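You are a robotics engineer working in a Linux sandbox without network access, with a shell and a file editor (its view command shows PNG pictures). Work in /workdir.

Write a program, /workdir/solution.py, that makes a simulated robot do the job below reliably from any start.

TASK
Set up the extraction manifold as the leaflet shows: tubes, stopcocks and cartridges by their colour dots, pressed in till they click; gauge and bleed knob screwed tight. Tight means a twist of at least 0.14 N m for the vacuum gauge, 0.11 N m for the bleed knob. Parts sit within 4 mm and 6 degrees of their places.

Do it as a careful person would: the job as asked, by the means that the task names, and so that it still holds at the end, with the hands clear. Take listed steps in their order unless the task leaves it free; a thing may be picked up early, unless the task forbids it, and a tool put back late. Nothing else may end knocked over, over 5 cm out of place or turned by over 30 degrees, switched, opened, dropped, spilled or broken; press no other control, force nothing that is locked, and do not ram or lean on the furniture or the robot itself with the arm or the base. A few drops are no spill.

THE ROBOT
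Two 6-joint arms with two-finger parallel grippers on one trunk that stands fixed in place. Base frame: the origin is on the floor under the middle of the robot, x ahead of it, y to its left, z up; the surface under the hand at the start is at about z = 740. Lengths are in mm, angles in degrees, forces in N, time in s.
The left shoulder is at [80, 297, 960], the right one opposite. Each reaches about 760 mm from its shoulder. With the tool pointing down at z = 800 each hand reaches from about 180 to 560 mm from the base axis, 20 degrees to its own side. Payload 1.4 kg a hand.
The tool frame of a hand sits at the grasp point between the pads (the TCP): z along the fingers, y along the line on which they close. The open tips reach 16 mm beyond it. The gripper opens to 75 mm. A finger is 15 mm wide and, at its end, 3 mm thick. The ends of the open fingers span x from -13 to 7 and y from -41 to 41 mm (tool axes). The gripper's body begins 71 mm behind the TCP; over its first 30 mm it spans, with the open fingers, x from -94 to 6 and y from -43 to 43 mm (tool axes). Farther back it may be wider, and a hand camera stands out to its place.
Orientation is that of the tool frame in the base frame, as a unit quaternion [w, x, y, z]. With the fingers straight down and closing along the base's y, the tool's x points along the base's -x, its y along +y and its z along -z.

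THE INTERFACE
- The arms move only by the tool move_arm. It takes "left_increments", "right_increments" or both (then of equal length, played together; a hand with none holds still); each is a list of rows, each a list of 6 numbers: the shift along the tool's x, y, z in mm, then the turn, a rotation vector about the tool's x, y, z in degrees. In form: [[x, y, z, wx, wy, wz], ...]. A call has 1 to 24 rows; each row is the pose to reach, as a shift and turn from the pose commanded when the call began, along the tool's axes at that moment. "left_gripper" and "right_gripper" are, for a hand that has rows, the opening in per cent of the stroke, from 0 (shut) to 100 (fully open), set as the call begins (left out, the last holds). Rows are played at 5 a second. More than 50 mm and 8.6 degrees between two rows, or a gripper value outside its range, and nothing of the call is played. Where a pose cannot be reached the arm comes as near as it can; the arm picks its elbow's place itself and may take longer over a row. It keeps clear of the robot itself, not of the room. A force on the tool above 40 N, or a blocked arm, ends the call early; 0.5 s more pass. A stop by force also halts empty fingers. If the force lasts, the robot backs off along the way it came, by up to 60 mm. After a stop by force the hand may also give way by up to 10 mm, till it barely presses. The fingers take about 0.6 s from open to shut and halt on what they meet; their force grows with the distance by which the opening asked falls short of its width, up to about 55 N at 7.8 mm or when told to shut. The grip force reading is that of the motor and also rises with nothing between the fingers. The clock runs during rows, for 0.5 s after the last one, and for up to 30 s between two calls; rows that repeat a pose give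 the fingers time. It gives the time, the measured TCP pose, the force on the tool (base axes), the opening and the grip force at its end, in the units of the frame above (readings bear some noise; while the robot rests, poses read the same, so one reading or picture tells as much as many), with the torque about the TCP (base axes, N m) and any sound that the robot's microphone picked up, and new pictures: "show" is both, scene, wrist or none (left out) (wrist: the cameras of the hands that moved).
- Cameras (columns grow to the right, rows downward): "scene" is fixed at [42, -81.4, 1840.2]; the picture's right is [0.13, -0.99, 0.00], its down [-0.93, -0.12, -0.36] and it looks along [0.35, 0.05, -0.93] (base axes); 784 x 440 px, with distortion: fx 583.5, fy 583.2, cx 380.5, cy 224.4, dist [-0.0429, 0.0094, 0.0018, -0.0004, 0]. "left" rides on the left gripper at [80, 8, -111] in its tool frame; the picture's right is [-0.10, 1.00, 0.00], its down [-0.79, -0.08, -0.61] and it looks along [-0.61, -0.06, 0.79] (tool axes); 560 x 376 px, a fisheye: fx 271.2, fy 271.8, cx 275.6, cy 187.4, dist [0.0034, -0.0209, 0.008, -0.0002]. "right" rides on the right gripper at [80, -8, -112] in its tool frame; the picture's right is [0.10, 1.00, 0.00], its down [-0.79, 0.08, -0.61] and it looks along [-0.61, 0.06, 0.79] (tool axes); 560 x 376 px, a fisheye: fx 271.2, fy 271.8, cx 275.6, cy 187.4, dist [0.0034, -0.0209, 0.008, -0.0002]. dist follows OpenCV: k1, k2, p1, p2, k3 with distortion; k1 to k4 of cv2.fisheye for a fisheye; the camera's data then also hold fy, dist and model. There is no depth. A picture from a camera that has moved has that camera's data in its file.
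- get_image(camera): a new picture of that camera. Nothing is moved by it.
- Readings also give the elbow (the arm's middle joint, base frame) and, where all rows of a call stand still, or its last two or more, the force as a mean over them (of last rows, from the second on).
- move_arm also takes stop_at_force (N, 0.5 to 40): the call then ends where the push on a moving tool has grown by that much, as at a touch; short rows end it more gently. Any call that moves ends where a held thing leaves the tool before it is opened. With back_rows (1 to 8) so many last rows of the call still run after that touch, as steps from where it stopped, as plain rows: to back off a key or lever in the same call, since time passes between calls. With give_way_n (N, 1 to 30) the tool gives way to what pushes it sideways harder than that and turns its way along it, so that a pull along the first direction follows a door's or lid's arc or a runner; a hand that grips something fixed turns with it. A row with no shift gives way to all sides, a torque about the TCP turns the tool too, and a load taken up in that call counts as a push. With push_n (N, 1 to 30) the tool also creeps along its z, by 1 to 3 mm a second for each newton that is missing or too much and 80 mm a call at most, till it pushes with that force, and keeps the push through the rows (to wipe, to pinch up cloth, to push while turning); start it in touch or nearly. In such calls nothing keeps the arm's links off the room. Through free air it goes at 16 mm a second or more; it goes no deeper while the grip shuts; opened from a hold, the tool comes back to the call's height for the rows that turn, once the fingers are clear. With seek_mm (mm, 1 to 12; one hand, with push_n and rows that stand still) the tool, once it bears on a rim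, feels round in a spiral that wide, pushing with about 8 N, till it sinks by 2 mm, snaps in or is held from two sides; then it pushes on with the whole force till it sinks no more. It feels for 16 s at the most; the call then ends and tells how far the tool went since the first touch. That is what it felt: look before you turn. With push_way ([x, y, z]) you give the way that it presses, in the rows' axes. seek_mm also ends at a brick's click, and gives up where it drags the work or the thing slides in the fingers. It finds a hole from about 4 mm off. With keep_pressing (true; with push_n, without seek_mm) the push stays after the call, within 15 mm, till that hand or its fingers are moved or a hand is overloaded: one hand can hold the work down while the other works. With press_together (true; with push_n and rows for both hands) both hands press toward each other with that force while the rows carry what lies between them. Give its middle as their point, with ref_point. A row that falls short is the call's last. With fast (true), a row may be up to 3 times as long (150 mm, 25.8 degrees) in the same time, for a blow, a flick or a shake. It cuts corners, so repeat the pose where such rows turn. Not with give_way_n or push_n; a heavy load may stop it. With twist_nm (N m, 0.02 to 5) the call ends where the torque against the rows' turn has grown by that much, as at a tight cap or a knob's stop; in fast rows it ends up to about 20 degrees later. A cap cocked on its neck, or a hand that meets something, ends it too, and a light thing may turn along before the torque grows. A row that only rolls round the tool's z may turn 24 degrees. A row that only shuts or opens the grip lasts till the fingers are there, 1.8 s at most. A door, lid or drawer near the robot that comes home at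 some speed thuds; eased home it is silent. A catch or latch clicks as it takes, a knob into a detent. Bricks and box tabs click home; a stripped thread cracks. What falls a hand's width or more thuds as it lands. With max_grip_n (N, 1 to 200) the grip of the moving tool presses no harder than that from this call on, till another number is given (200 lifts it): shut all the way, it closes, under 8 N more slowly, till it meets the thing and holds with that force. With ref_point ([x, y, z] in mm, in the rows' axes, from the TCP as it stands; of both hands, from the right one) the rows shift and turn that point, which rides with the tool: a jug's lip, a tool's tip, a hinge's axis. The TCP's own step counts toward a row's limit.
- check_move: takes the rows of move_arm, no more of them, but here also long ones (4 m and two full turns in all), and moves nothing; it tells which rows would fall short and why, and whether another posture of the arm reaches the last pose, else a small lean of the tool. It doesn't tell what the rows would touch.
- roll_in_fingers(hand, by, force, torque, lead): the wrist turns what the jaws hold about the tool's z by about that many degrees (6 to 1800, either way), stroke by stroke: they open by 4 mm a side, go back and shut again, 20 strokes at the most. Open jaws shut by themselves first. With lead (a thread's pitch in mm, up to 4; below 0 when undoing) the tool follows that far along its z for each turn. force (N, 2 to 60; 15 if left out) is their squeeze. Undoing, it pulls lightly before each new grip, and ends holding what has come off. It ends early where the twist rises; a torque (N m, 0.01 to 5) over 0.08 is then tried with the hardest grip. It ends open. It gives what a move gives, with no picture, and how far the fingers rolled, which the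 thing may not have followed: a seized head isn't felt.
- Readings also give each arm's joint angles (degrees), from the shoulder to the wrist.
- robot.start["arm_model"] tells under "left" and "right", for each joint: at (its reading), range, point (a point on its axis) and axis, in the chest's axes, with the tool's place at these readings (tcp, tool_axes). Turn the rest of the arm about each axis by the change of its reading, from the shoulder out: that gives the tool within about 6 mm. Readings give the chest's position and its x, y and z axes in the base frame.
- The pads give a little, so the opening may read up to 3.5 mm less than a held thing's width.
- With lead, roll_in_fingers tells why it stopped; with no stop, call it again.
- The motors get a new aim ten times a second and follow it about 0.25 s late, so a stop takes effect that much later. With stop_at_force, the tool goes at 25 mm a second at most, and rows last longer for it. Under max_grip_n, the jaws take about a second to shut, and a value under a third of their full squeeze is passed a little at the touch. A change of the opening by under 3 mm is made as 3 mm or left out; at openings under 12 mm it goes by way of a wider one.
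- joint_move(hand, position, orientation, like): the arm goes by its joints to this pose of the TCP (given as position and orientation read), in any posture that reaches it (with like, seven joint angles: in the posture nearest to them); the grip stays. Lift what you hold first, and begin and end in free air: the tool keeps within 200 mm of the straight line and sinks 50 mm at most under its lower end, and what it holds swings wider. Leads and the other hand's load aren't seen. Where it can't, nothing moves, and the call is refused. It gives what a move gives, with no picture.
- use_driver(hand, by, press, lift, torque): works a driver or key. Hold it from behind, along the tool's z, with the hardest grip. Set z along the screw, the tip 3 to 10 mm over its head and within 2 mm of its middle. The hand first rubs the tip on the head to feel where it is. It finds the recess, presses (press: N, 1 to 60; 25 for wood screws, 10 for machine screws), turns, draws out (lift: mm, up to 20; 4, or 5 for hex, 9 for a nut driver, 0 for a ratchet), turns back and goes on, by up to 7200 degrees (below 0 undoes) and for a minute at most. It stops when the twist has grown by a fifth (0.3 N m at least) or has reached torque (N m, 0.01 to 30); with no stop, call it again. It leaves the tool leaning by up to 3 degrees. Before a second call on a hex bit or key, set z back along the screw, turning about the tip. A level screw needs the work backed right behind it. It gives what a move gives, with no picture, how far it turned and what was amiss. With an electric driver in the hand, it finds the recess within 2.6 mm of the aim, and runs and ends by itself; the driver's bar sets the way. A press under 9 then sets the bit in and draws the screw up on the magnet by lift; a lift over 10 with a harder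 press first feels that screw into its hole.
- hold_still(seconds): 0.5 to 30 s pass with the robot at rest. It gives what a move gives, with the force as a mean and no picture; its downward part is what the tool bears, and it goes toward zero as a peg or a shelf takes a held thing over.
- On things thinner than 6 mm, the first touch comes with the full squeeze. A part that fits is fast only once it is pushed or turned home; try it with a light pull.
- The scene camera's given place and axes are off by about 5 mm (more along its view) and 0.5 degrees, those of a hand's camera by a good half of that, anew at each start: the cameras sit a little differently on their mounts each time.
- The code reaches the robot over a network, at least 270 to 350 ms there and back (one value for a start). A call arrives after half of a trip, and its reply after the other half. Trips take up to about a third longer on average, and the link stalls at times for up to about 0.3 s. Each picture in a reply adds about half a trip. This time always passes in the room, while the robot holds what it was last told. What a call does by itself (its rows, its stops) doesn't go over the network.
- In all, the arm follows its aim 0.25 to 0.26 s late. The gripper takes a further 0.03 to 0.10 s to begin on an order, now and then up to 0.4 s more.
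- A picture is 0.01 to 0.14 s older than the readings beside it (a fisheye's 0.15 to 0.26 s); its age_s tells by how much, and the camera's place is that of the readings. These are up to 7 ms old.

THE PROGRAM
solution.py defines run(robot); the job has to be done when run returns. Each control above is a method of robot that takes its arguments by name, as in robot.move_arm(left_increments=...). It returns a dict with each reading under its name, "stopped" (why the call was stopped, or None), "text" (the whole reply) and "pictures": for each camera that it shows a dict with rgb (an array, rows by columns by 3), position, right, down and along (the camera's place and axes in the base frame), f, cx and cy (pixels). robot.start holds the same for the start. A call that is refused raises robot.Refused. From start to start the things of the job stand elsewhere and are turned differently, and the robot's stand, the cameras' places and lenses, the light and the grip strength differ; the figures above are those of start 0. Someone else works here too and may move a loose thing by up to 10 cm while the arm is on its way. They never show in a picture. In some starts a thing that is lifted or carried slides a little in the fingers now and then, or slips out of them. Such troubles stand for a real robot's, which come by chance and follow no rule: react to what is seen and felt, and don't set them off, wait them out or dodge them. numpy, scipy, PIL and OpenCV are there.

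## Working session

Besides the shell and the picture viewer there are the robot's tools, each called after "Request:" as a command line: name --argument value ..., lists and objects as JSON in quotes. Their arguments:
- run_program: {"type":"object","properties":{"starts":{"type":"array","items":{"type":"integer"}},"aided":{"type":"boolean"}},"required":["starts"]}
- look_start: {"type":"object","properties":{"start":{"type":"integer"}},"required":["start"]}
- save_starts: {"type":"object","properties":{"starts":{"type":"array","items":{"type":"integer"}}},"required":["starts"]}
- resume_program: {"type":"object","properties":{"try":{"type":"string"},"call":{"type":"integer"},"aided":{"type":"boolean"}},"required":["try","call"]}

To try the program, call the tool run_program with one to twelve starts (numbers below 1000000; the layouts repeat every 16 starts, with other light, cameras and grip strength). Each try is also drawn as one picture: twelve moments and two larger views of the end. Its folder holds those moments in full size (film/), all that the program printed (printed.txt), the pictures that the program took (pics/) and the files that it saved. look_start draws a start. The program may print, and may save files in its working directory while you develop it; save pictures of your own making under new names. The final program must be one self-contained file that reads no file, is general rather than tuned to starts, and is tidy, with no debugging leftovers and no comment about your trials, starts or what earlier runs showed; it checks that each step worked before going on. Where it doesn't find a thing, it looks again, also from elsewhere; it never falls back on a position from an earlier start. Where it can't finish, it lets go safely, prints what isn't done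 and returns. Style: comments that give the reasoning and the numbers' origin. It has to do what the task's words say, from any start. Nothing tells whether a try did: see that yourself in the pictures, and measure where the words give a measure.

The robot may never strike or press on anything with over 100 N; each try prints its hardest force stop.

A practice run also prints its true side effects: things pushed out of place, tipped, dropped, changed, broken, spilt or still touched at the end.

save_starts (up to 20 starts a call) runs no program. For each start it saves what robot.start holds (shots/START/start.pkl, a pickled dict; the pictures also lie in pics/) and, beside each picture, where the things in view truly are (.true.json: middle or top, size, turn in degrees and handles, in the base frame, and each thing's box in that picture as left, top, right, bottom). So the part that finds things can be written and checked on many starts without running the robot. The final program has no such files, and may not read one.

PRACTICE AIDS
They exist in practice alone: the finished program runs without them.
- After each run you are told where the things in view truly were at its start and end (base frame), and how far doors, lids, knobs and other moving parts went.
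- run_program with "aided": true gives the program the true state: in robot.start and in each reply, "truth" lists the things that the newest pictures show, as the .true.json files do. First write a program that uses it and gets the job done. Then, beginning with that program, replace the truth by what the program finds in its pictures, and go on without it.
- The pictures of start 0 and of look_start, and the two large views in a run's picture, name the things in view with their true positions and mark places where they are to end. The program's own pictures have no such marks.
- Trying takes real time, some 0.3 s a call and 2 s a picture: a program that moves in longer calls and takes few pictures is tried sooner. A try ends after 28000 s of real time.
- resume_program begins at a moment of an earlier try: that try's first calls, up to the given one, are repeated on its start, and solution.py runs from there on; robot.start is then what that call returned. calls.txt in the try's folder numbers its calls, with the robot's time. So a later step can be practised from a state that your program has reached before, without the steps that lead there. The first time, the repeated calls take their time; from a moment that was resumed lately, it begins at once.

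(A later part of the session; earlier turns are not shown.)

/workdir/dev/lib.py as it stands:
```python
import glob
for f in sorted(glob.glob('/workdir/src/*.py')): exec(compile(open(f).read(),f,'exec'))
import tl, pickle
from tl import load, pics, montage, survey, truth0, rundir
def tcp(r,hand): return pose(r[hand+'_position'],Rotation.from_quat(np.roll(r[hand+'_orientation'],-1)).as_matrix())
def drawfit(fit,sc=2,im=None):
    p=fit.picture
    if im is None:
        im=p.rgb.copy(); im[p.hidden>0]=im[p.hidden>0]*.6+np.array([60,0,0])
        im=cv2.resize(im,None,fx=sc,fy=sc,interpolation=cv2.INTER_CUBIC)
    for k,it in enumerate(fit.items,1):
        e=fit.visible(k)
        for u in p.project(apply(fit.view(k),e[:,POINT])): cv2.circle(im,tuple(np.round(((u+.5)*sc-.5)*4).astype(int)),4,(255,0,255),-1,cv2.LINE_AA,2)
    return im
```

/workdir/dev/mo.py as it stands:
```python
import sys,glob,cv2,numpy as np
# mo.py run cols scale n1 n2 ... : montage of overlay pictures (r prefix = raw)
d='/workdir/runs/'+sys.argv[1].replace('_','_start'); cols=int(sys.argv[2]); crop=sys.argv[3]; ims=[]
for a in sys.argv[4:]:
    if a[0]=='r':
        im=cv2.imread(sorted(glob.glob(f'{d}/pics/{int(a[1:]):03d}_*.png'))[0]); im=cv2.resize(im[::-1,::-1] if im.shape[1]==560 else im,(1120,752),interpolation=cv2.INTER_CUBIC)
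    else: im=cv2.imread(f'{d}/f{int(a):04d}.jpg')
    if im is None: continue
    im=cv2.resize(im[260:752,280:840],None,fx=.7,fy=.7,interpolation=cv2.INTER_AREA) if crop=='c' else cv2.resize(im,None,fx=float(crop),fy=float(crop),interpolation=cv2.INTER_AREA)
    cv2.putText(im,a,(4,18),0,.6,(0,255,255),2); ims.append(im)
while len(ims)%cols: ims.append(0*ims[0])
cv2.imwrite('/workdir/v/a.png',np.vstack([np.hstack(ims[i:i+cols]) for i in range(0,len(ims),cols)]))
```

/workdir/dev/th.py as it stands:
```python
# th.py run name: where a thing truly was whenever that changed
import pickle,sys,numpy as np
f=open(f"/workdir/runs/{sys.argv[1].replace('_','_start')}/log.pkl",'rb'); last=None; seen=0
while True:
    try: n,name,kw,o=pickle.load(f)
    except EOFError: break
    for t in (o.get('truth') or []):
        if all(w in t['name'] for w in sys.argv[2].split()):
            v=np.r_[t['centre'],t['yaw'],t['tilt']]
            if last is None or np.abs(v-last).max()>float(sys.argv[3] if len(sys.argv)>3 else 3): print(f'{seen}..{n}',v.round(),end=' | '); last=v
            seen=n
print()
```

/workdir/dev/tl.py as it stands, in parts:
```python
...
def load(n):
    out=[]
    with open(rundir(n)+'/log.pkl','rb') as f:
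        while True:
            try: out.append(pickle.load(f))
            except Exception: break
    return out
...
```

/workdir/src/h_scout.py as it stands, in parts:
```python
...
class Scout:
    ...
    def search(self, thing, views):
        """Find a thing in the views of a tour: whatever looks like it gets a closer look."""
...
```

```bash
cd /workdir/dev; grep -n "scan gauge\|inspect\|accept" ../runs/029_start3/trace.txt | cut -c1-200 | head -60; python th.py 029_3 'gauge'; grep -n "scan gauge\|inspect gauge" ../runs/027_start67/trace.txt | cut -c1-200 | head -20; grep -n "scan gauge\|inspect gauge" ../runs/026_start51/trace.txt | cut -c1-200 | head; cat mk.sh; cat harness*.py 2>/dev/null | head -150; ls
```

```text
76:[49 188s] scan gauge 4 28/48@446,-169^0.0 1/49@446,-80^1.0
77:[49 190s] scan gauge 6 23/46@445,-168^0.0 9/42@455,-184^-0.0
78:[49 193s] scan gauge 8 19/73@202,172^-0.0 13/69@207,168^0.6 12/64@201,154^0.6
79:[49 198s] scan gauge 10 1/38@203,-36^0.6 -2/43@457,-187^-0.0 -4/39@454,-180^-0.0
80:[49 200s] scan gauge 12 5/42@455,-182^-0.0 0/39@358,-489^0.0
81:[49 203s] scan gauge 16 -2/38@453,-181^0.0
82:[49 206s] scan gauge 20 29/46@459,-190^0.6 26/42@460,-189^0.6 7/45@527,-179^0.6
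83:[49 208s] scan gauge 22 14/54@626,176^0.6 16/45@623,169^-0.0 9/57@616,174^0.0
84:[49 210s] scan gauge 26 -17/39@439,365^0.0 -14/50@417,397^0.6
85:[49 212s] scan gauge 30 12/56@204,-105^0.6 5/48@211,-104^0.6 5/46@212,-94^0.6
86:[49 214s] scan gauge 32 23/43@633,77^-0.0 -12/46@435,358^0.6 -40/49@627,85^0.0
87:[49 215s] scan gauge 34 11/57@687,47^0.6
88:[49 218s] scan gauge 36 3/43@716,508^0.6
89:[49 220s] scan gauge 38 -6/43@426,403^0.6 -17/39@437,367^-0.0 -31/46@419,359^-0.0
90:[49 222s] scan gauge 40 7/48@748,644^1.0
91:[49 223s] scan gauge 42 16/66@694,44^0.6 12/56@703,36^0.0 10/54@698,29^0.0
92:[49 225s] scan gauge 44 17/71@693,54^0.6 16/66@705,53^-0.0 7/54@798,64^0.6
93:[49 225s] >> inspect gauge [ 454.6 -184.2] missed 0
104:[59 284s] >> inspect gauge [439.2 364.8] missed 0
111:[65 300s] >> inspect gauge [686.5  47.2] missed 0
117:[70 317s] >> inspect gauge [202.  172.3] missed 0
126:[78 349s] >> inspect gauge [632.9  76.6] missed 0
133:[84 372s] scan gauge 84 -24/40@640,48^0.6
139:[89 392s] scan gauge 89 -56/40@665,137^0.0
140:[89 392s] >> inspect gauge [626.  175.6] missed 0
148:[96 416s] >> inspect gauge [416.9 396.7] missed 0
151:[98 421s] scan gauge 98 -34/39@435,363^-0.0 -33/39@429,363^-0.0
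154:[100 425s] >> inspect gauge [ 203.7 -105.4] missed 0
161:[106 444s] scan gauge 106 5/53@168,-121^1.0 -3/50@164,-134^0.0 -4/57@162,-116^0.0

75:[48 286s] scan gauge 5 22/44@446,-167^0.0 6/39@453,-182^-0.0 4/44@448,-147^1.0
76:[48 288s] scan gauge 7 16/62@206,169^-0.0 11/53@210,179^-0.0 7/52@201,185^-0.0
77:[48 289s] scan gauge 9 38/73@636,-87^1.0 24/61@679,-80^-0.0 17/54@679,-72^-0.0
78:[48 290s] scan gauge 11 33/69@636,-85^1.0 15/51@674,-70^-0.0 11/48@670,-65^-0.0
79:[48 291s] scan gauge 13 28/64@633,-87^1.0 -4/41@657,-79^-0.0
80:[48 293s] scan gauge 17 28/64@636,-85^1.0 18/55@671,-48^0.0 4/49@655,-64^-1.0
81:[48 294s] scan gauge 19 19/70@672,-60^-0.0 6/53@633,-88^1.0 5/52@673,-64^-1.0
82:[48 296s] scan gauge 21 31/68@636,-86^1.0 17/49@621,184^0.0 15/51@677,-83^-0.0
83:[48 297s] scan gauge 25 -17/43@441,367^-0.0 -29/40@414,358^0.0
84:[48 299s] scan gauge 29 20/67@207,-109^0.0 7/47@202,-76^1.0
85:[48 301s] scan gauge 31 17/52@627,89^-0.0
86:[48 302s] scan gauge 33 21/45@611,56^0.0 3/38@619,57^-0.0 -37/44@333,-171^-0.0
87:[48 304s] scan gauge 35 34/50@630,36^-0.0 31/50@627,45^-0.0 -63/46@626,42^0.0
88:[48 306s] scan gauge 37 -6/43@439,370^-0.0 -17/56@419,362^-0.0
89:[48 307s] scan gauge 39 10/51@748,648^1.0 -25/58@617,30^-0.0
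90:[48 309s] scan gauge 41 37/71@633,-84^1.0 25/62@658,-117^0.0 12/49@668,-117^0.0
91:[48 310s] scan gauge 43 32/68@673,-114^-0.0 31/67@632,-85^1.0 23/59@676,-109^0.0
92:[48 310s] >> inspect gauge [635.8 -86.8] missed 0
95:[50 339s] scan gauge 50 44/77@636,-81^1.0 2/39@657,-126^-0.0
98:[52 344s] scan gauge 52 25/62@635,-85^1.0 15/51@674,-118^0.0 11/48@676,-116^-0.0
75:[48 343s] scan gauge 9 30/66@678,-80^-0.0 28/65@632,-87^1.0 10/46@680,-86^-0.0
76:[48 345s] scan gauge 11 30/67@633,-85^1.0 24/59@676,-67^-0.0 6/43@667,-63^-0.0
77:[48 348s] scan gauge 13 38/71@632,-84^1.0
78:[48 353s] scan gauge 17 28/64@633,-85^1.0 19/55@665,-49^0.0 10/47@671,-53^0.0
79:[48 358s] scan gauge 19 29/86@671,-59^-0.0 18/67@673,-64^-0.0 7/52@670,-61^-1.0
80:[48 358s] >> inspect gauge [671.3 -59. ] missed 0
83:[50 382s] scan gauge 50 10/47@668,-117^-0.0 5/59@634,-86^1.0 -20/40@642,-105^-0.0
89:[55 411s] scan gauge 55 22/58@679,-90^-0.0 20/59@634,-85^1.0 5/42@674,-99^-0.0
92:[57 420s] scan gauge 57 14/54@634,-85^1.0
93:[57 422s] scan gauge 21 34/69@673,-76^-0.0 31/68@632,-85^1.0 23/58@673,-81^-0.0
#!/bin/bash
cd /workdir; cat src/*.py dev/harness.py dev/$1 > solution.py; python -m py_compile solution.py && rm -rf __pycache__


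# ================================================================ development only
import pickle, time, sys, re, os, traceback, glob
np.set_printoptions(precision=1,suppress=True,linewidth=220)
class Log:
    def __init__(s,r,n=0):
        s.r=r; s.start=r.start; s.Refused=r.Refused; s.f=open('log.pkl','wb'); s.n=n; s.put('start',{},r.start); s.truth={}
    def put(s,name,kw,out):
        o=out
        if isinstance(out,dict):
            o=dict(out)
            if 'pictures' in o: o['pictures']={c:{k:(cv2.imencode('.png',v)[1].tobytes() if k=='rgb' else v) for k,v in p.items()} for c,p in o['pictures'].items()}
        pickle.dump((s.n,name,kw,o),s.f); s.f.flush(); s.n+=1
    def __getattr__(s,name):
        def call(**kw):
            if time.time()-T0>MAXS: raise Enough()
            try: out=getattr(s.r,name)(**kw)
            except s.r.Refused as e:
                s.put(name,kw,{'refused':str(e)}); raise
            s.put(name,kw,out); s.last=out
            for t in out.get('truth') or []: s.truth[t['name']]=t
            return out
        return call
LOG=None; T0=time.time(); OUT=None
def say(*a):
    print(f'[{LOG.n-1} {time.time()-T0:.0f}s]',*a,file=OUT,flush=True)
def drawfit(fit,sc=2,im=None):
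    p=fit.picture; im=cv2.resize(p.rgb,None,fx=sc,fy=sc,interpolation=cv2.INTER_CUBIC) if im is None else im
    for k,it in enumerate(fit.items,1):
        for u in p.project(apply(fit.view(k),fit.visible(k)[:,POINT])): cv2.circle(im,tuple(np.round(((u+.5)*sc-.5)*4).astype(int)),4,(0,255,0) if it['held'] else (255,0,255),-1,cv2.LINE_AA,2)
    return im
HELD=[None]
_ml=Scout.match_load
def match_load(self,view,picture):
    HELD[0]=_ml(self,view,picture); return HELD[0]
Scout.match_load=match_load
_match=Scout.match
def match(self,view,*a,**k):
    before=view.tool(); arm=view.arm; HELD[0]=None; g=arm.grasp
    fit,seen=_match(self,view,*a,**k); h=HELD[0]
    say('look',arm.hand[0],'d',to_row(inverse(before)@view.tool()),'sp',self.belief.spread(arm.hand,view.joints)[:3],' '.join(f"{t.name.replace(' ','_')}:{fit.items[n-1]['count']}/{fit.items[n-1]['share']*100:.0f}" for t,n in seen.items()),*(['HELD',h.change(1),h.last['count'],round(h.last['share'],2)] if h else ['HELD?'] if view.load else []))
    if view.n==LOG.n-1:
        im=drawfit(fit); im=drawfit(h,im=im) if h else im
        cv2.imwrite(f'f{view.n:04d}.jpg',im[::-1,::-1,::-1],[1,85])
        with open('looks.pkl','ab') as f: pickle.dump(dict(n=view.n,hand=arm.hand,before=before,tool=view.tool(),mount=arm.mount,gap=view.gap,grasp=g,hold=arm.hold,load=view.load and view.load.name,spread=self.belief.spread(arm.hand,view.joints),things={t.name:(t.pose,t.seat and t.seat.name,t.depth) for t in self.world.placed()}),f)
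    return fit,seen
Scout.match=match
_ti=Trouble.__init__
def ti(s,m):
    say('TROUBLE',m); Exception.__init__(s,m); TROUBLES[0]+=1
    if TROUBLES[0]>MAXT: raise Enough()
Trouble.__init__=ti
def traced(cls,name,fmt):
    f=getattr(cls,name)
    def g(self,*a,**k):
        say('>>',name,fmt(self,*a,**k)); return f(self,*a,**k)
    setattr(cls,name,g)
sitename=lambda s: f"{s.thing.name}@{s.seat.name if s.seat else 'bench'}{s.local[:3,3]}"
traced(Handler,'seize',lambda s,arm,site,n: f"{sitename(site)} {arm.hand} lean{site.table.lean[n]:.0f} tilt{site.table.tilt[n]:.0f} h{site.table.height[n]:.0f}")
traced(Handler,'put',lambda s,arm,site: sitename(site))
traced(Handler,'release',lambda s,arm,site,spin: f"off {s.offset(arm,site)} tilt {angle_between((arm.place()@arm.hold)[:3,2],site.at[:3,2]):.1f}")
traced(Handler,'drag',lambda s,site: sitename(site))
traced(Scout,'relocate',lambda s,t,*a: t.name)
traced(Scout,'inspect',lambda s,t,p,r: f'{t.name} {p[:2]} missed {t.missed}')
traced(Job,'screw',lambda s,t: t.name)
_off=Handler.offset
def offset(s,arm,site):
    r=_off(s,arm,site); say('offset',r); return r
Handler.offset=offset
_vi=View.__init__
def vi(self,*a): _vi(self,*a); self.n=LOG.n-1
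View.__init__=vi
_accept=Scout.accept
def accept(self,thing,s):
    _accept(self,thing,s); say('found',thing.name,'in',s.view.n,s.count,round(s.share,2),thing.pose[:3,3],thing.pose[:3,2],round(heading(thing.pose[:,0]),1))
Scout.accept=accept
_scan=Scout.scan
def scan(self,view,thing,*a):
    r=_scan(self,view,thing,*a)
    if r and (a or thing.kind in RESTS): say('scan',thing.name,view.n,' '.join(f'{s.merit:.0f}/{s.share*100:.0f}@{s.middle[0]:.0f},{s.middle[1]:.0f}^{s.pose[2,2]:.1f}' for s in r[:3]))
    return r
Scout.scan=scan
_play=Arm.play
def play(self,rows,opening=None,**o):
    r0=self.read; a0=self.aim; ok=_play(self,rows,opening,**o); want=a0@from_row(np.array(rows[-1],float))
    extra=[l[:150] for l in self.text.split('\n') if not re.match(r'(left|right)_|time|chest|stops so|(left|right) joints allow|truth',l)]
    say(self.hand[0],len(rows),'d',self.read[:3,3]-r0[:3,3],'err',self.read[:3,3]-want[:3,3],round(apart(self.read,want)[1],1),'at',self.place()[:3,3],'F',self.force,'T',np.round(self.torque*100).astype(int),'gap',self.gap,{**o,**({} if opening is None else {'open':round(float(opening),1)})} or '',*extra)
    return ok
Arm.play=play
class Pk(pickle.Pickler):
    def persistent_id(s,o):
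        if isinstance(o,Log): return 'LOG'
        if isinstance(o,type) and globals().get(o.__name__) is o and o.__module__==Scout.__module__: return o.__name__
class Un(pickle.Unpickler):
    def persistent_load(s,n): return LOG if n=='LOG' else globals()[n]
def checkpoint(job,tag=''):
    with open(f's{LOG.n-1:04d}.pkl','wb') as f: Pk(f).dump(job)
    say('CHECKPOINT',tag)
def stepped(name):
    f=getattr(Job,name)
    def g(self,thing,*a,**k):
        checkpoint(self,f'{name} {thing.name}'); return f(self,thing,*a,**k)
    setattr(Job,name,g)
for name in ('fit_valve','fit_into_tank','fit_tube','fit_on_lid','screw'): stepped(name)
def begin(robot,resume=None):
    global LOG,OUT
    OUT=open('trace.txt','w')
    if resume and robot.start['time']>0:
        LOG=Log(robot,resume[1]); job=Un(open(glob.glob(f'/workdir/runs/{resume[0]}*/s{resume[1]:04d}.pkl')[0],'rb')).load()
        for t in job.world.things: t.paint(t.colour)
        return LOG,job
    LOG=Log(robot); return LOG,None
class Enough(Exception): pass
def run(robot):
    robot,job=begin(robot,RESUME)
    try:
        try:
            if job is None:
                job=Job(robot); job.survey()
            body(job)
        except Trouble as trouble:
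            print(f'Stopped: {trouble}.')
        job.finish()
    except Enough: print("cut off by the harness")
    except Exception: print(traceback.format_exc()[-500:])
    print(f'calls {LOG.n} real {time.time()-T0:.0f}s cpu {time.process_time():.0f}s troubles {TROUBLES[0]}')
def body(job): job.assemble()
RESUME=None; MAXT=99; MAXS=1e9; TROUBLES=[0]
ba0.py
ba1.pkl
ba1.py
ba2.py
bag.py
bodyrows.pkl
cams4.pkl
ck.py
dr.sh
dry.py
ds.pkl
e1.py
e2.py
ed.py
err.pkl
ex1.py
ex2.py
ex3.py
ex4.py
full0.pkl
full1.pkl
full10.pkl
full11.pkl
full12.pkl
full13.pkl
full14.pkl
full15.pkl
full2.pkl
full3.pkl
full4.pkl
full5.pkl
full6.pkl
full7.pkl
full8.pkl
full9.pkl
harness.py
hv.py
inf12.pkl
inf3.pkl
inf33.pkl
inf34.pkl
inf36.pkl
inf38.pkl
inf39.pkl
inf41.pkl
inf42.pkl
inf43.pkl
inf46.pkl
inf5.pkl
kin.py
lay.py
lay0.pkl
lay1.pkl
lay10.pkl
lay11.pkl
lay12.pkl
lay13.pkl
lay14.pkl
lay15.pkl
lay2.pkl
lay3.pkl
lay4.pkl
lay5.pkl
lay6.pkl
lay7.pkl
lay8.pkl
lay9.pkl
lg.py
lib.py
lk.py
logrobot.py
m1.py
m2.py
mc.py
mc_cartridge.txt
mc_gauge.txt
mc_knob.txt
mc_lid.txt
mc_rack.txt
md.py
mk.sh
mo.py
o1.txt
o2.txt
obs0.pkl
obs1.pkl
ov.sh
p1.py
p2.py
p3.py
p4.py
pl.py
rec12.pkl
rec3.pkl
rec33.pkl
rec34.pkl
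rec36.pkl
rec38.pkl
rec39.pkl
rec41.pkl
rec42.pkl
rec43.pkl
rec46.pkl
rec5.pkl
rp.py
src_old1
st.sh
sub.py
t1.py
t10.py
t11.py
t12.py
t13.py
t14.py
t15.py
t16.py
t17.py
t18.py
t19.py
t2.py
t20.py
t21.py
t22.py
t23.py
t24.py
t25.py
t26.py
t27.py
t3.py
t30.py
t31.py
t32.py
t33.py
t34.py
t35.py
t4.py
t40.py
t41.py
t42.py
t43.py
t44.py
t45.py
t46.py
t47.py
t5.py
t50.py
t51.py
t52.py
t53.py
t54.py
t55.py
t56.py
t57.py
t58.py
t59.py
t6.py
t60.py
t61.py
t62.py
t63.py
t64.py
t65.py
t66.py
t67.py
t68.py
t69.py
t7.py
t70.py
t71.py
t72.py
t73.py
t74.py
t75.py
t76.py
t77.py
t78.py
t8.py
t80.py
t81.py
t82.py
t9.py
t90.py
t91.py
t92.py
t93.py
th.py
tl.py
top.py
tr.sh
x1.py
x10.py
x11.py
x12.py
x2.py
x3.py
x4.py
x5.py
x6.py
x7.py
x8.py
x9.py
```

```bash
cd /workdir/dev; grep -n "found" ../runs/029_start3/trace.txt | cut -c1-200; grep -n "found" ../runs/027_start67/trace.txt | cut -c1-200 | head -9; python - <<'E'
import json
for t in json.load(open('/workdir/shots/3/pics/000_scene.true.json')) if True else []:
    print(t if 'gauge' in str(t) or 'leaflet' in str(t) or 'instruction' in str(t) else '',end='')
E
cat ../src/e_world.py; python mo.py 029_3 3 1 10 12 14 18 22 42
```

```text
28:[46 90s] found tank in 4 130 0.94 [ 533.  -129.6  740. ] [-0.  0.  1.] -92.5
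29:[46 93s] found stand in 4 78 1.0 [ 344.8 -304.7  740. ] [ 0. -0.  1.] -92.7
34:[46 115s] found rack in 12 111 0.98 [ 397.  -436.4  740. ] [0. 0. 1.] 2.3
35:[46 116s] found lid in 12 146 0.99 [ 587.4 -389.   739.9] [ 0. -0.  1.] -95.0
41:[46 138s] found tray in 22 159 0.91 [525.2 167.  740. ] [-0.  0.  1.] -107.3
52:[46 158s] found leaflet in 22 40 0.89 [ 583.7 -186.1  740. ] [-0.  0.  1.] -89.9
27:[45 133s] found tank in 3 124 0.92 [ 532.4 -130.4  740. ] [-0.  0.  1.] -92.5
28:[45 141s] found stand in 3 78 1.0 [ 344.3 -305.1  740. ] [ 0. -0.  1.] -92.8
33:[45 188s] found rack in 11 110 0.97 [ 397.  -435.6  740. ] [0. 0. 1.] 2.4
35:[45 199s] found lid in 13 153 0.97 [ 587.2 -387.4  739.9] [ 0. -0.  1.] -94.8
45:[45 239s] found tray in 33 191 1.0 [518.7 175.  740. ] [ 0. -0.  1.] -106.5
51:[45 243s] found leaflet in 19 41 0.89 [ 705.8 -140.9  740. ] [-0. -0.  1.] -85.6
99:[52 344s] found gauge in 50 64 0.78 [637.4 -81.8 740. ] [-0.  0.  1.] 0.0
108:[55 354s] found knob in 55 48 1.0 [ 327.3 -161.2  740. ] [-0.  0.  1.] 0.0
117:[59 368s] found purple cartridge in 59 52 0.96 [457.7 404.  747.3] [-0.9 -0.4  0. ] -158.9
# ---------------------------------------------------------------- the bench

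# Where things of this job can lie: within the arms' reach, short of the next bench's kit.
AREA = ((160, 900), (-740, 680))
# The bench top, and the robot's plate, mast and arm columns out to where check_move refuses a pose.
FURNITURE = [block((0, 1500), (-1500, 1500), (BENCH - 200, BENCH - 1)), block((-150, 174), (-424, 424), (790, 855)),
             block((-150, 40), (-70, 70), (855, 1600))] + [rod(71, 855, 1010, *shoulder(hand)[:2]) for hand in HANDS]


class World:
    """All things, where they are believed to be."""

    def __init__(self):
        for kind in ('tank', 'rack', 'lid', 'leaflet', 'tray', 'stand', 'gauge', 'knob', 'plug'):
            setattr(self, kind, Thing(kind))
        self.parts = {kind: [Thing(kind) for _ in COLOURS] for kind in TRAY_ROWS}
        self.things = [self.tank, self.rack, self.lid, self.leaflet, self.tray, self.stand, self.gauge,
                       self.knob, self.plug] + sum(self.parts.values(), [])
        self.stocked = False
        self.borders, self.mishaps = None, []

    def placed(self, without=()):
        """Things with a known place; one that fell from a hand has none."""
        return [t for t in self.things if t.pose is not None and t.holder is None and t not in without
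                and not (t.astray and t.pose[2, 3] > BENCH + 30)]

    def riders(self, thing):
        return [t for t in self.things if t.seat is thing]

    def put(self, thing, T):
        """Give a thing a new pose; what stands in it goes along."""
        for rider in self.riders(thing) if thing.pose is not None else ():
            rider.pose = T @ inverse(thing.pose) @ rider.pose
        thing.pose = T

    def obstacles(self, without=(), more=()):
        return Solids(FURNITURE + [s for t in self.placed(without) for s in t.solids()] + list(more))

    def fallen(self):
        """The solids of things that fell from a hand, as high as they can have landed."""
        return [s for t in self.things if t.astray for s in t.solids(raised(t.pose, min(0, BENCH + TANK_RIM - t.pose[2, 3])))]

    def ground(self, area, thing):
        """Points on which a thing may rest: the bench, and for one that fell also the large things."""
        points = np.stack(np.meshgrid(*[np.arange(*span, 4.0) for span in area], BENCH), -1).reshape(-1, 3)
        if thing.astray:
            large = [t for t in self.placed([thing, self.leaflet]) if t.kind not in RESTS]
            points[:, 2] = Solids([s for t in large for s in t.solids(clear=False)]).top(points)
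        return points

    def sunk(self, thing):
        """How far a thing reaches down into the tank."""
        points = apply(inverse(self.tank.pose), skin(thing.solids())[:, :3])
        return np.max(TANK_RIM - points[(np.abs(points[:, :2]) < (111, 38)).all(1), 2], initial=0)

    def bad_luck(self, poses):
        """A cost for tool poses like those in which something went wrong, so that a new try differs."""
        return sum(4 * (np.linalg.norm((poses - T)[..., :3, 3], axis=-1) < 50)
                   * (np.linalg.norm((poses - T)[..., :3, :3], axis=(-2, -1)) < 0.5) for T in self.mishaps)

    def mark_borders(self):
        solids = Solids([s for t in self.placed() for s in t.solids()])
        self.borders = solids.low.min(0)[:2], solids.high.max(0)[:2]

    def screens(self, without=(), more=()):
        return Solids(FURNITURE[1:] + [s for t in self.placed(without) for s in t.solids(clear=False)] + list(more))

    def edges(self, thing, without=()):
        """A thing's own edges, with those of the parts in it where these stand in plain view."""
        if thing is self.tray and not self.riders(thing):
            filled = [moved(pose((x, y, z)), Thing(kind).edges) for kind, (y, z, _) in TRAY_ROWS.items()
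                      for x in TRAY_X[:5]]
            return np.vstack([thing.edges] + [edges[edges[:, 2] > 45] for edges in filled] * (not self.stocked))
        if thing.kind in ('stopcock', 'plug'):
            return np.vstack([luer_outline(), thing.edges[thing.edges[:, TINT].max(1) > 0]])
        riders = [r for r in self.riders(thing) if r not in without and thing in (self.tray, self.lid)]
        return np.vstack([thing.edges] + [moved(inverse(thing.pose) @ r.pose, r.edges) for r in riders])[ WARN:0@0.008] global loadsave.cpp:275 findDecoder imread_('/workdir/runs/029_start3/f0010.jpg'): can't open/read file: check file path/integrity
[ WARN:0@0.008] global loadsave.cpp:275 findDecoder imread_('/workdir/runs/029_start3/f0012.jpg'): can't open/read file: check file path/integrity
[ WARN:0@0.008] global loadsave.cpp:275 findDecoder imread_('/workdir/runs/029_start3/f0014.jpg'): can't open/read file: check file path/integrity
[ WARN:0@0.008] global loadsave.cpp:275 findDecoder imread_('/workdir/runs/029_start3/f0018.jpg'): can't open/read file: check file path/integrity
[ WARN:0@0.008] global loadsave.cpp:275 findDecoder imread_('/workdir/runs/029_start3/f0022.jpg'): can't open/read file: check file path/integrity
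[ WARN:0@0.008] global loadsave.cpp:275 findDecoder imread_('/workdir/runs/029_start3/f0042.jpg'): can't open/read file: check file path/integrity
Traceback (most recent call last):
  File "/workdir/dev/mo.py", line 12, in <module>
    cv2.imwrite('/workdir/v/a.png',np.vstack([np.hstack(ims[i:i+cols]) for i in range(0,len(ims),cols)]))
                                   ~~~~~~~~~^^^^^^^^^^^^^^^^^^^^^^^^^^^^^^^^^^^^^^^^^^^^^^^^^^^^^^^^^^^^
ValueError: need at least one array to concatenate
```

View /workdir/v/a.png

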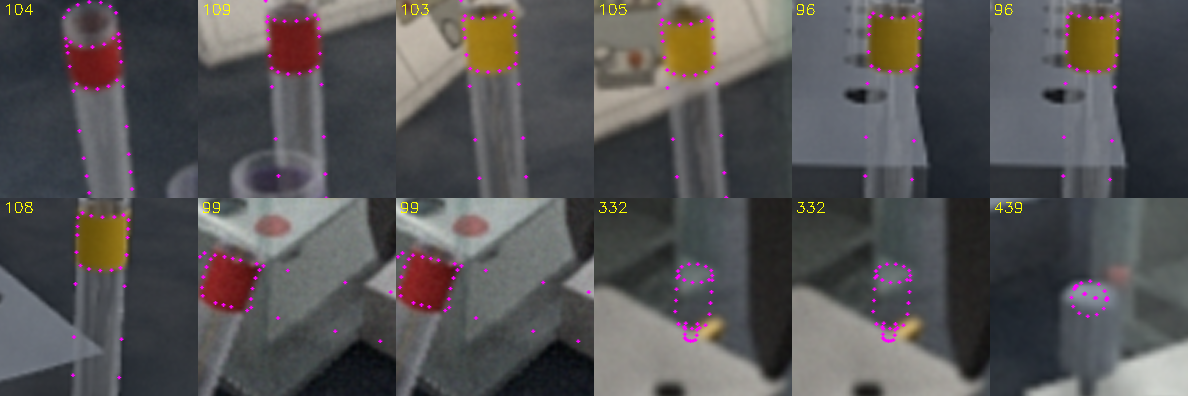

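```bash
cd /workdir/dev; python - <<'E'
import json,glob,re,numpy as np
d=json.load(open('/workdir/shots/3/pics/000_scene.true.json'))
L=d if isinstance(d,list) else d.get('things',d)
print([t['name'] for t in L])
TR={}
for n in range(16):
    for f in glob.glob(f'/workdir/shots/{n}/pics/*.true.json'):
        d=json.load(open(f)); L=d if isinstance(d,list) else d.get('things',d)
        for t in L:
            if 'leaf' in t['name'] or 'sheet' in t['name']: TR[n]=t
print(TR.get(3))
for f in sorted(glob.glob('/workdir/runs/02[4-9]_*/trace.txt'),key=lambda f:int(re.search(r'start(\d+)',f)[1])%16):
    n=int(re.search(r'start(\d+)',f)[1])
    for l in open(f):
        if 'found leaflet' in l: print(n%16,f.split('/')[-2],l.split('found leaflet')[1].strip().replace('[-0.  0.  1.]','').replace('[-0. -0.  1.]',''))
E
```

```text
['manifold rack', 'manifold lid', 'red collection tube', 'yellow collection tube', 'green collection tube', 'blue collection tube', 'purple collection tube', 'red stopcock', 'red extraction cartridge', 'yellow stopcock', 'yellow extraction cartridge', 'green stopcock', 'green extraction cartridge', 'blue stopcock', 'blue extraction cartridge', 'purple stopcock']
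None
0 027_start64 in 22 71 0.99 [586.3  26.6 740. ]  -98.8
0 028_start0 in 20 60 0.83 [590.5  35.1 739.9] [0. 0. 1.] -99.5
0 026_start48 in 20 65 0.9 [589.2  25.5 740. ]  -99.0
1 028_start1 in 20 68 0.94 [581.3 -84.5 740. ] [0. 0. 1.] -84.6
1 027_start65 in 20 68 0.94 [583.4 -85.6 740. ] [0. 0. 1.] -84.7
1 026_start49 in 20 69 0.96 [581.9 -72.9 739.6] [0. 0. 1.] -85.1
1 024_start33 in 14 53 1.0 [584.5 -94.3 740. ]  -85.4
2 026_start50 in 20 61 0.85 [650.6 -36.6 740. ]  -98.8
2 024_start34 in 20 71 0.99 [652.6 -24.9 739.8] [0. 0. 1.] -99.2
2 028_start2 in 20 69 0.96 [650.9 -23.7 739.8] [0. 0. 1.] -99.3
2 027_start66 in 14 52 1.0 [644.6 -42.7 740. ]  -99.1
3 029_start3 in 22 40 0.89 [ 583.7 -186.1  740. ]  -89.9
3 027_start67 in 19 41 0.89 [ 705.8 -140.9  740. ]  -85.6
3 024_start3 in 22 50 0.86 [ 726.8 -130.5  740.1]  -89.4
3 026_start51 in 19 38 0.88 [ 702.6 -135.4  740. ]  -87.1
4 026_start52 in 20 68 0.94 [694.8  52.1 740. ] [0. 0. 1.] -93.9
4 024_start36 in 20 69 0.96 [696.9  61.9 739.8] [0. 0. 1.] -94.5
4 028_start4 in 20 67 0.93 [694.9  62.2 739.8] [0. 0. 1.] -94.4
4 027_start68 in 19 70 0.97 [697.3  62.2 739.8] [0. 0. 1.] -94.5
5 024_start5 in 14 53 1.0 [ 607.3 -114.8  740. ]  -96.2
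5 029_start5 in 14 54 1.0 [ 606.  -108.9  740. ]  -95.8
5 026_start53 in 20 66 0.96 [ 609.2 -104.9  739.7] [0. 0. 1.] -96.9
6 025_start38 in 20 67 0.93 [ 671.7 -104.1  739.7] [0. 0. 1.] -91.3
6 027_start70 in 19 65 0.96 [ 667.  -118.7  739.9] [0. 0. 1.] -91.2
6 028_start6 in 19 66 1.0 [ 669.6 -115.5  740. ] [0. 0. 1.] -90.8
6 026_start54 in 19 66 0.99 [ 674.9 -125.6  740. ] [0. 0. 1.] -91.7
6 024_start38 in 20 68 0.94 [ 671.5 -104.   739.7] [0. 0. 1.] -91.3
7 028_start7 in 13 55 0.95 [ 568.5 -139.5  740.1]  -91.1
7 024_start39 in 13 56 0.97 [ 569.3 -142.6  740. ]  -91.7
7 027_start71 in 13 56 1.0 [ 570.7 -144.   740. ]  -91.6
8 026_start56 in 19 64 0.89 [617.4 -83.3 740. ] [0. 0. 1.] -96.8
8 027_start72 in 13 52 1.0 [619.3 -87.7 740. ] [0. 0. 1.] -97.2
8 029_start8 in 20 68 0.94 [620.4 -72.9 739.7] [0. 0. 1.] -97.6
9 027_start73 in 20 66 0.97 [705.8 -43.2 739.7] [0. 0. 1.] -84.8
9 024_start41 in 20 63 0.91 [705.8 -58.4 740. ] [0. 0. 1.] -84.6
9 028_start9 in 20 68 0.96 [706.5 -46.3 739.7] [0. 0. 1.] -85.1
10 024_start42 in 20 62 0.95 [717.3   4.1 739.9] [0. 0. 1.] -95.6
10 029_start10 in 42 63 0.88 [726.3 -39.3 739.7]  -96.1
10 026_start58 in 20 57 0.92 [716.8   2.1 739.8] [0. 0. 1.] -95.8
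11 029_start11 in 22 59 0.89 [758.1  -5.5 739.9] [0. 0. 1.] -85.0
11 027_start75 in 20 56 0.92 [762.9   9.2 739.9] [0. 0. 1.] -87.0
11 024_start43 in 22 59 0.89 [762.4  -5.6 739.9] [0. 0. 1.] -84.9
12 029_start12 in 14 40 0.95 [ 672.9 -127.7  740. ] [ 0. -0.  1.] -88.6
12 024_start12 in 14 40 0.89 [ 672.1 -127.5  740. ]  -88.7
12 026_start60 in 14 39 0.97 [ 673.  -120.7  740. ]  -88.7
13 026_start61 in 35 56 0.9 [613.5 175.5 740. ] [ 0. -0.  1.] -90.8
13 027_start77 in 42 69 0.96 [613.2 175.6 740. ]  -91.0
13 028_start13 in 42 69 0.96 [612.6 176.1 740. ] [ 0. -0.  1.] -91.0
14 024_start46 in 20 68 0.94 [695.1 -65.7 740. ] [0. 0. 1.] -88.8
14 026_start62 in 19 65 0.9 [697.5 -62.5 740. ] [0. 0. 1.] -88.4
14 029_start14 in 19 66 0.92 [697.6 -64.6 740. ]  -88.6
15 027_start79 in 20 70 0.97 [554.8 -85.7 739.8] [0. 0. 1.] -105.2
15 029_start15 in 13 56 0.9 [544.  -90.3 740. ] [0. 0. 1.] -104.5
```

```bash
cd /workdir/dev; cat dry.py; cat rp.py | head -40; cat t46.py | head -30
```

```text
# offline dry run of the planner with a fake robot
from t10 import full
from lib import *
import sys,time,copy,traceback
np.set_printoptions(precision=0,suppress=True)
def world_of(s):
    o=full(s); w=World()
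    for a,b in zip(w.things,o.things):
        a.paint(b.colour); a.pose=b.pose.copy()
        if b.seat is not None: a.seat=w.tray; a.depth=770-a.pose[2,3]
    if s==15: w.stand.pose=pose((0,-60,0))@w.stand.pose
    w.stocked=True; w.mark_borders(); return w
class FA(Arm):
    def __init__(s,hand,belief):
        s.hand,s.belief=hand,belief; s.load=s.hold=s.grasp=None; s.refuge=0; s.heard=''; s.gap=75; s.joints=PARKED.astype(float); s.read=s.aim=links(hand,s.joints)[6]; s.torque=np.zeros(3); s.n=0; s.rows=0; s.lag=0.
        s.mount=pose((80,0,-111))
    def play(s,rows,opening=None,**o):
        s.aim=s.aim@from_row(np.array(rows[-1],float)); s.sense(s.aim); s.n+=1; s.rows+=len(rows)
        if leeway(s.joints).min()<-1: OUT.append(f'LIMIT{leeway(s.joints).min():.0f}')
        if opening is not None: s.gap=opening or WIDTH[0]
        s.heard+='snap'; return True
    def view(s): return None
    def press(s,f): s.heard+='snap'
WIDTH=[0]; OUT=[]
class Dry(Job):
    def __init__(s,n):
        s.world=world_of(n); s.belief=Belief(s.world); s.arms={h:FA(h,s.belief) for h in HANDS}; s.reasons={}
    def survey(s): pass
    def match(s,*a): return None,s.world.things
    def confirm(s,*a): pass
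    def click_home(s,arm,site): arm.line(raised(arm.place(),-3)); arm.load.done=True; return True
    def seize(s,arm,site,n):
        t=site.table; WIDTH[0]=t.width[n]; s.c=site.best(arm.hand,t.key[n])[0]
        OUT.append(f"{site.thing.kind[:3]}:{arm.hand[0]}{t.lean[n]:.0f}"+(f"t{t.tilt[n]:.0f}" if t.tilt[n] else '')+(f"h{t.height[n]:.0f}" if site.thing.kind in('cartridge','gauge','knob') else ''))
        Job.seize(s,arm,site,n)
    def put(s,arm,site):
        c=site.spin_for(arm.hand,arm.hold,arm.span)[0]+s.c
        OUT[-1]+=(f"({c:.0f})" if c>14 else '')+('' if site.seat in(s.world.tank,s.world.lid) or (site.seat is s.world.rack and abs(site.local[0,3]-PORTS[site.thing.colour])<1) else '>'+(site.seat.kind if site.seat else f'bench{site.at[:2,3]}^{site.at[2,2]:.0f}'))
        Job.put(s,arm,site)
    def lower(s,arm,T,step): arm.line(raised(T,4) if arm.load else T,step)
    def screw(s,t):
        w=s.world; hole=pose((*VALVE_HOLES[t.kind],BLOCK_TOP-THREADS[t.kind][1]))
        h,f,a=best_stroke(Site(w,t,w.tank,hole)); OUT.append(f'screw:{h[0]}{a}@{np.degrees(np.arcsin(-f[2,0])):.0f}'); t.done=True; t.pose=w.tank.pose@hole
    def fetch(s,site): WIDTH[0]=30; OUT.append('fetch'); Job.fetch(s,site); t=site.thing; t.pose=spun(2,heading(t.pose[:,2]),t.pose[:3,3]*(1,1,0)+BENCH*EZ)@RESTS[t.kind][np.random.randint(len(RESTS[t.kind]))]
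    def relocate(s,t,sites=()): t.astray=False
    def attempt(s,step,things):
        r=Job.attempt(s,step,things); OUT.append('|'); return r
_bd=best_drag
def best_drag(w,site):
    r=_bd(w,site); OUT.append('drag:'+(f"{r[0][0]}{'hook' if r[2] else 'pinch'}x{r[1][0,3]:.0f}L{np.degrees(np.arcsin(-r[1][2,0])):.0f}t{np.degrees(np.arcsin(r[1][2,1])):.0f}{r[3][:2]}" if r else 'NONE')); return r
import lib; lib.best_drag=best_drag
_fw=find_way
WAYS=[]
def find_way(hand,start,end,gap,solids,opening=None,load=None,harm=None):
    t=time.time(); w=_fw(hand,start,end,gap,solids,opening,load,harm)
    if harm:
        P=np.array([links(hand,a+(b-a)*s)[6] for a,b in zip(w,w[1:]) for s in np.linspace(0,1,15)]); z=np.array([apply(T,load[:,:3])[:,2].min()-BENCH for T in P]); WAYS.append((P,z))
        if VERB: OUT.append(f'<{len(w)-1}l z{z.max():.0f} {time.time()-t:.0f}s>')
    return w
VERB=1; lib.find_way=find_way
_ti=Trouble.__init__
def ti(s,m): OUT.append(f'!{m}!'); Exception.__init__(s,m)
Trouble.__init__=ti
if __name__=='__main__':
  for n in map(int,sys.argv[1:]):
    OUT.clear(); t0=time.time(); j=Dry(n)
    try: j.assemble(); j.finish()
    except Exception: traceback.print_exc()
    print(n,' '.join(OUT)[:1500],f"[{time.time()-t0:.0f}s {sum(a.n for a in j.arms.values())} calls {sum(a.rows for a in j.arms.values())} rows]",flush=True)
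# offline: load a checkpoint and logged pictures
from lib import *
import io
class Un(pickle.Unpickler):
    def persistent_load(s,n): return None if n=='LOG' else globals()[n]
def state(run,n): return Un(open(glob.glob(f'/workdir/runs/{run}*/s{n:04d}.pkl')[0],'rb')).load()
def views(job,run):
    out={}
    for i,c,p,r,_ in pics(run+'*'):
        if c!='scene':
            job.arms[c].gap=r[c+'_finger_gap']; out[i]=View(job.arms[c],p)
    return out
# replay match() on logged looks: how often are large things "missed", and are confirms OK
from t43 import *
import sys
class B2(B):
    def spread(s,k,j=None): return s.v.r['spread']*1.6 if j is not None else np.array([1,1,.3,.1,.1,.4])
    def arrive(s,*a): pass
    def loosen(s,*a,**k): pass
    def learn(s,*a): pass
for run in sys.argv[1:]:
    out=[]
    for n in looks(run):
        job,v=scene(run,n); job.belief=B2(); job.belief.v=v; v.joints=1; job.match_load=lambda *a:None
        w=job.world; near=[t for t in w.placed() if t.seat is None and t.kind in RESTS and np.linalg.norm(t.pose[:3,3]-v.tool()[:3,3])<80 and not v.load]
        fit,seen=job.match(v,near)
        out+=[f'{n}:{t.name}' for t in w.things if t.missed]+[f"{n}:[{t.kind[:3]} {fit.items[seen[t]-1]['share']*100:.0f}]" if t in seen else f'{n}:[{t.kind[:3]} NO]' for t in near]
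    print(run,' '.join(out))
```

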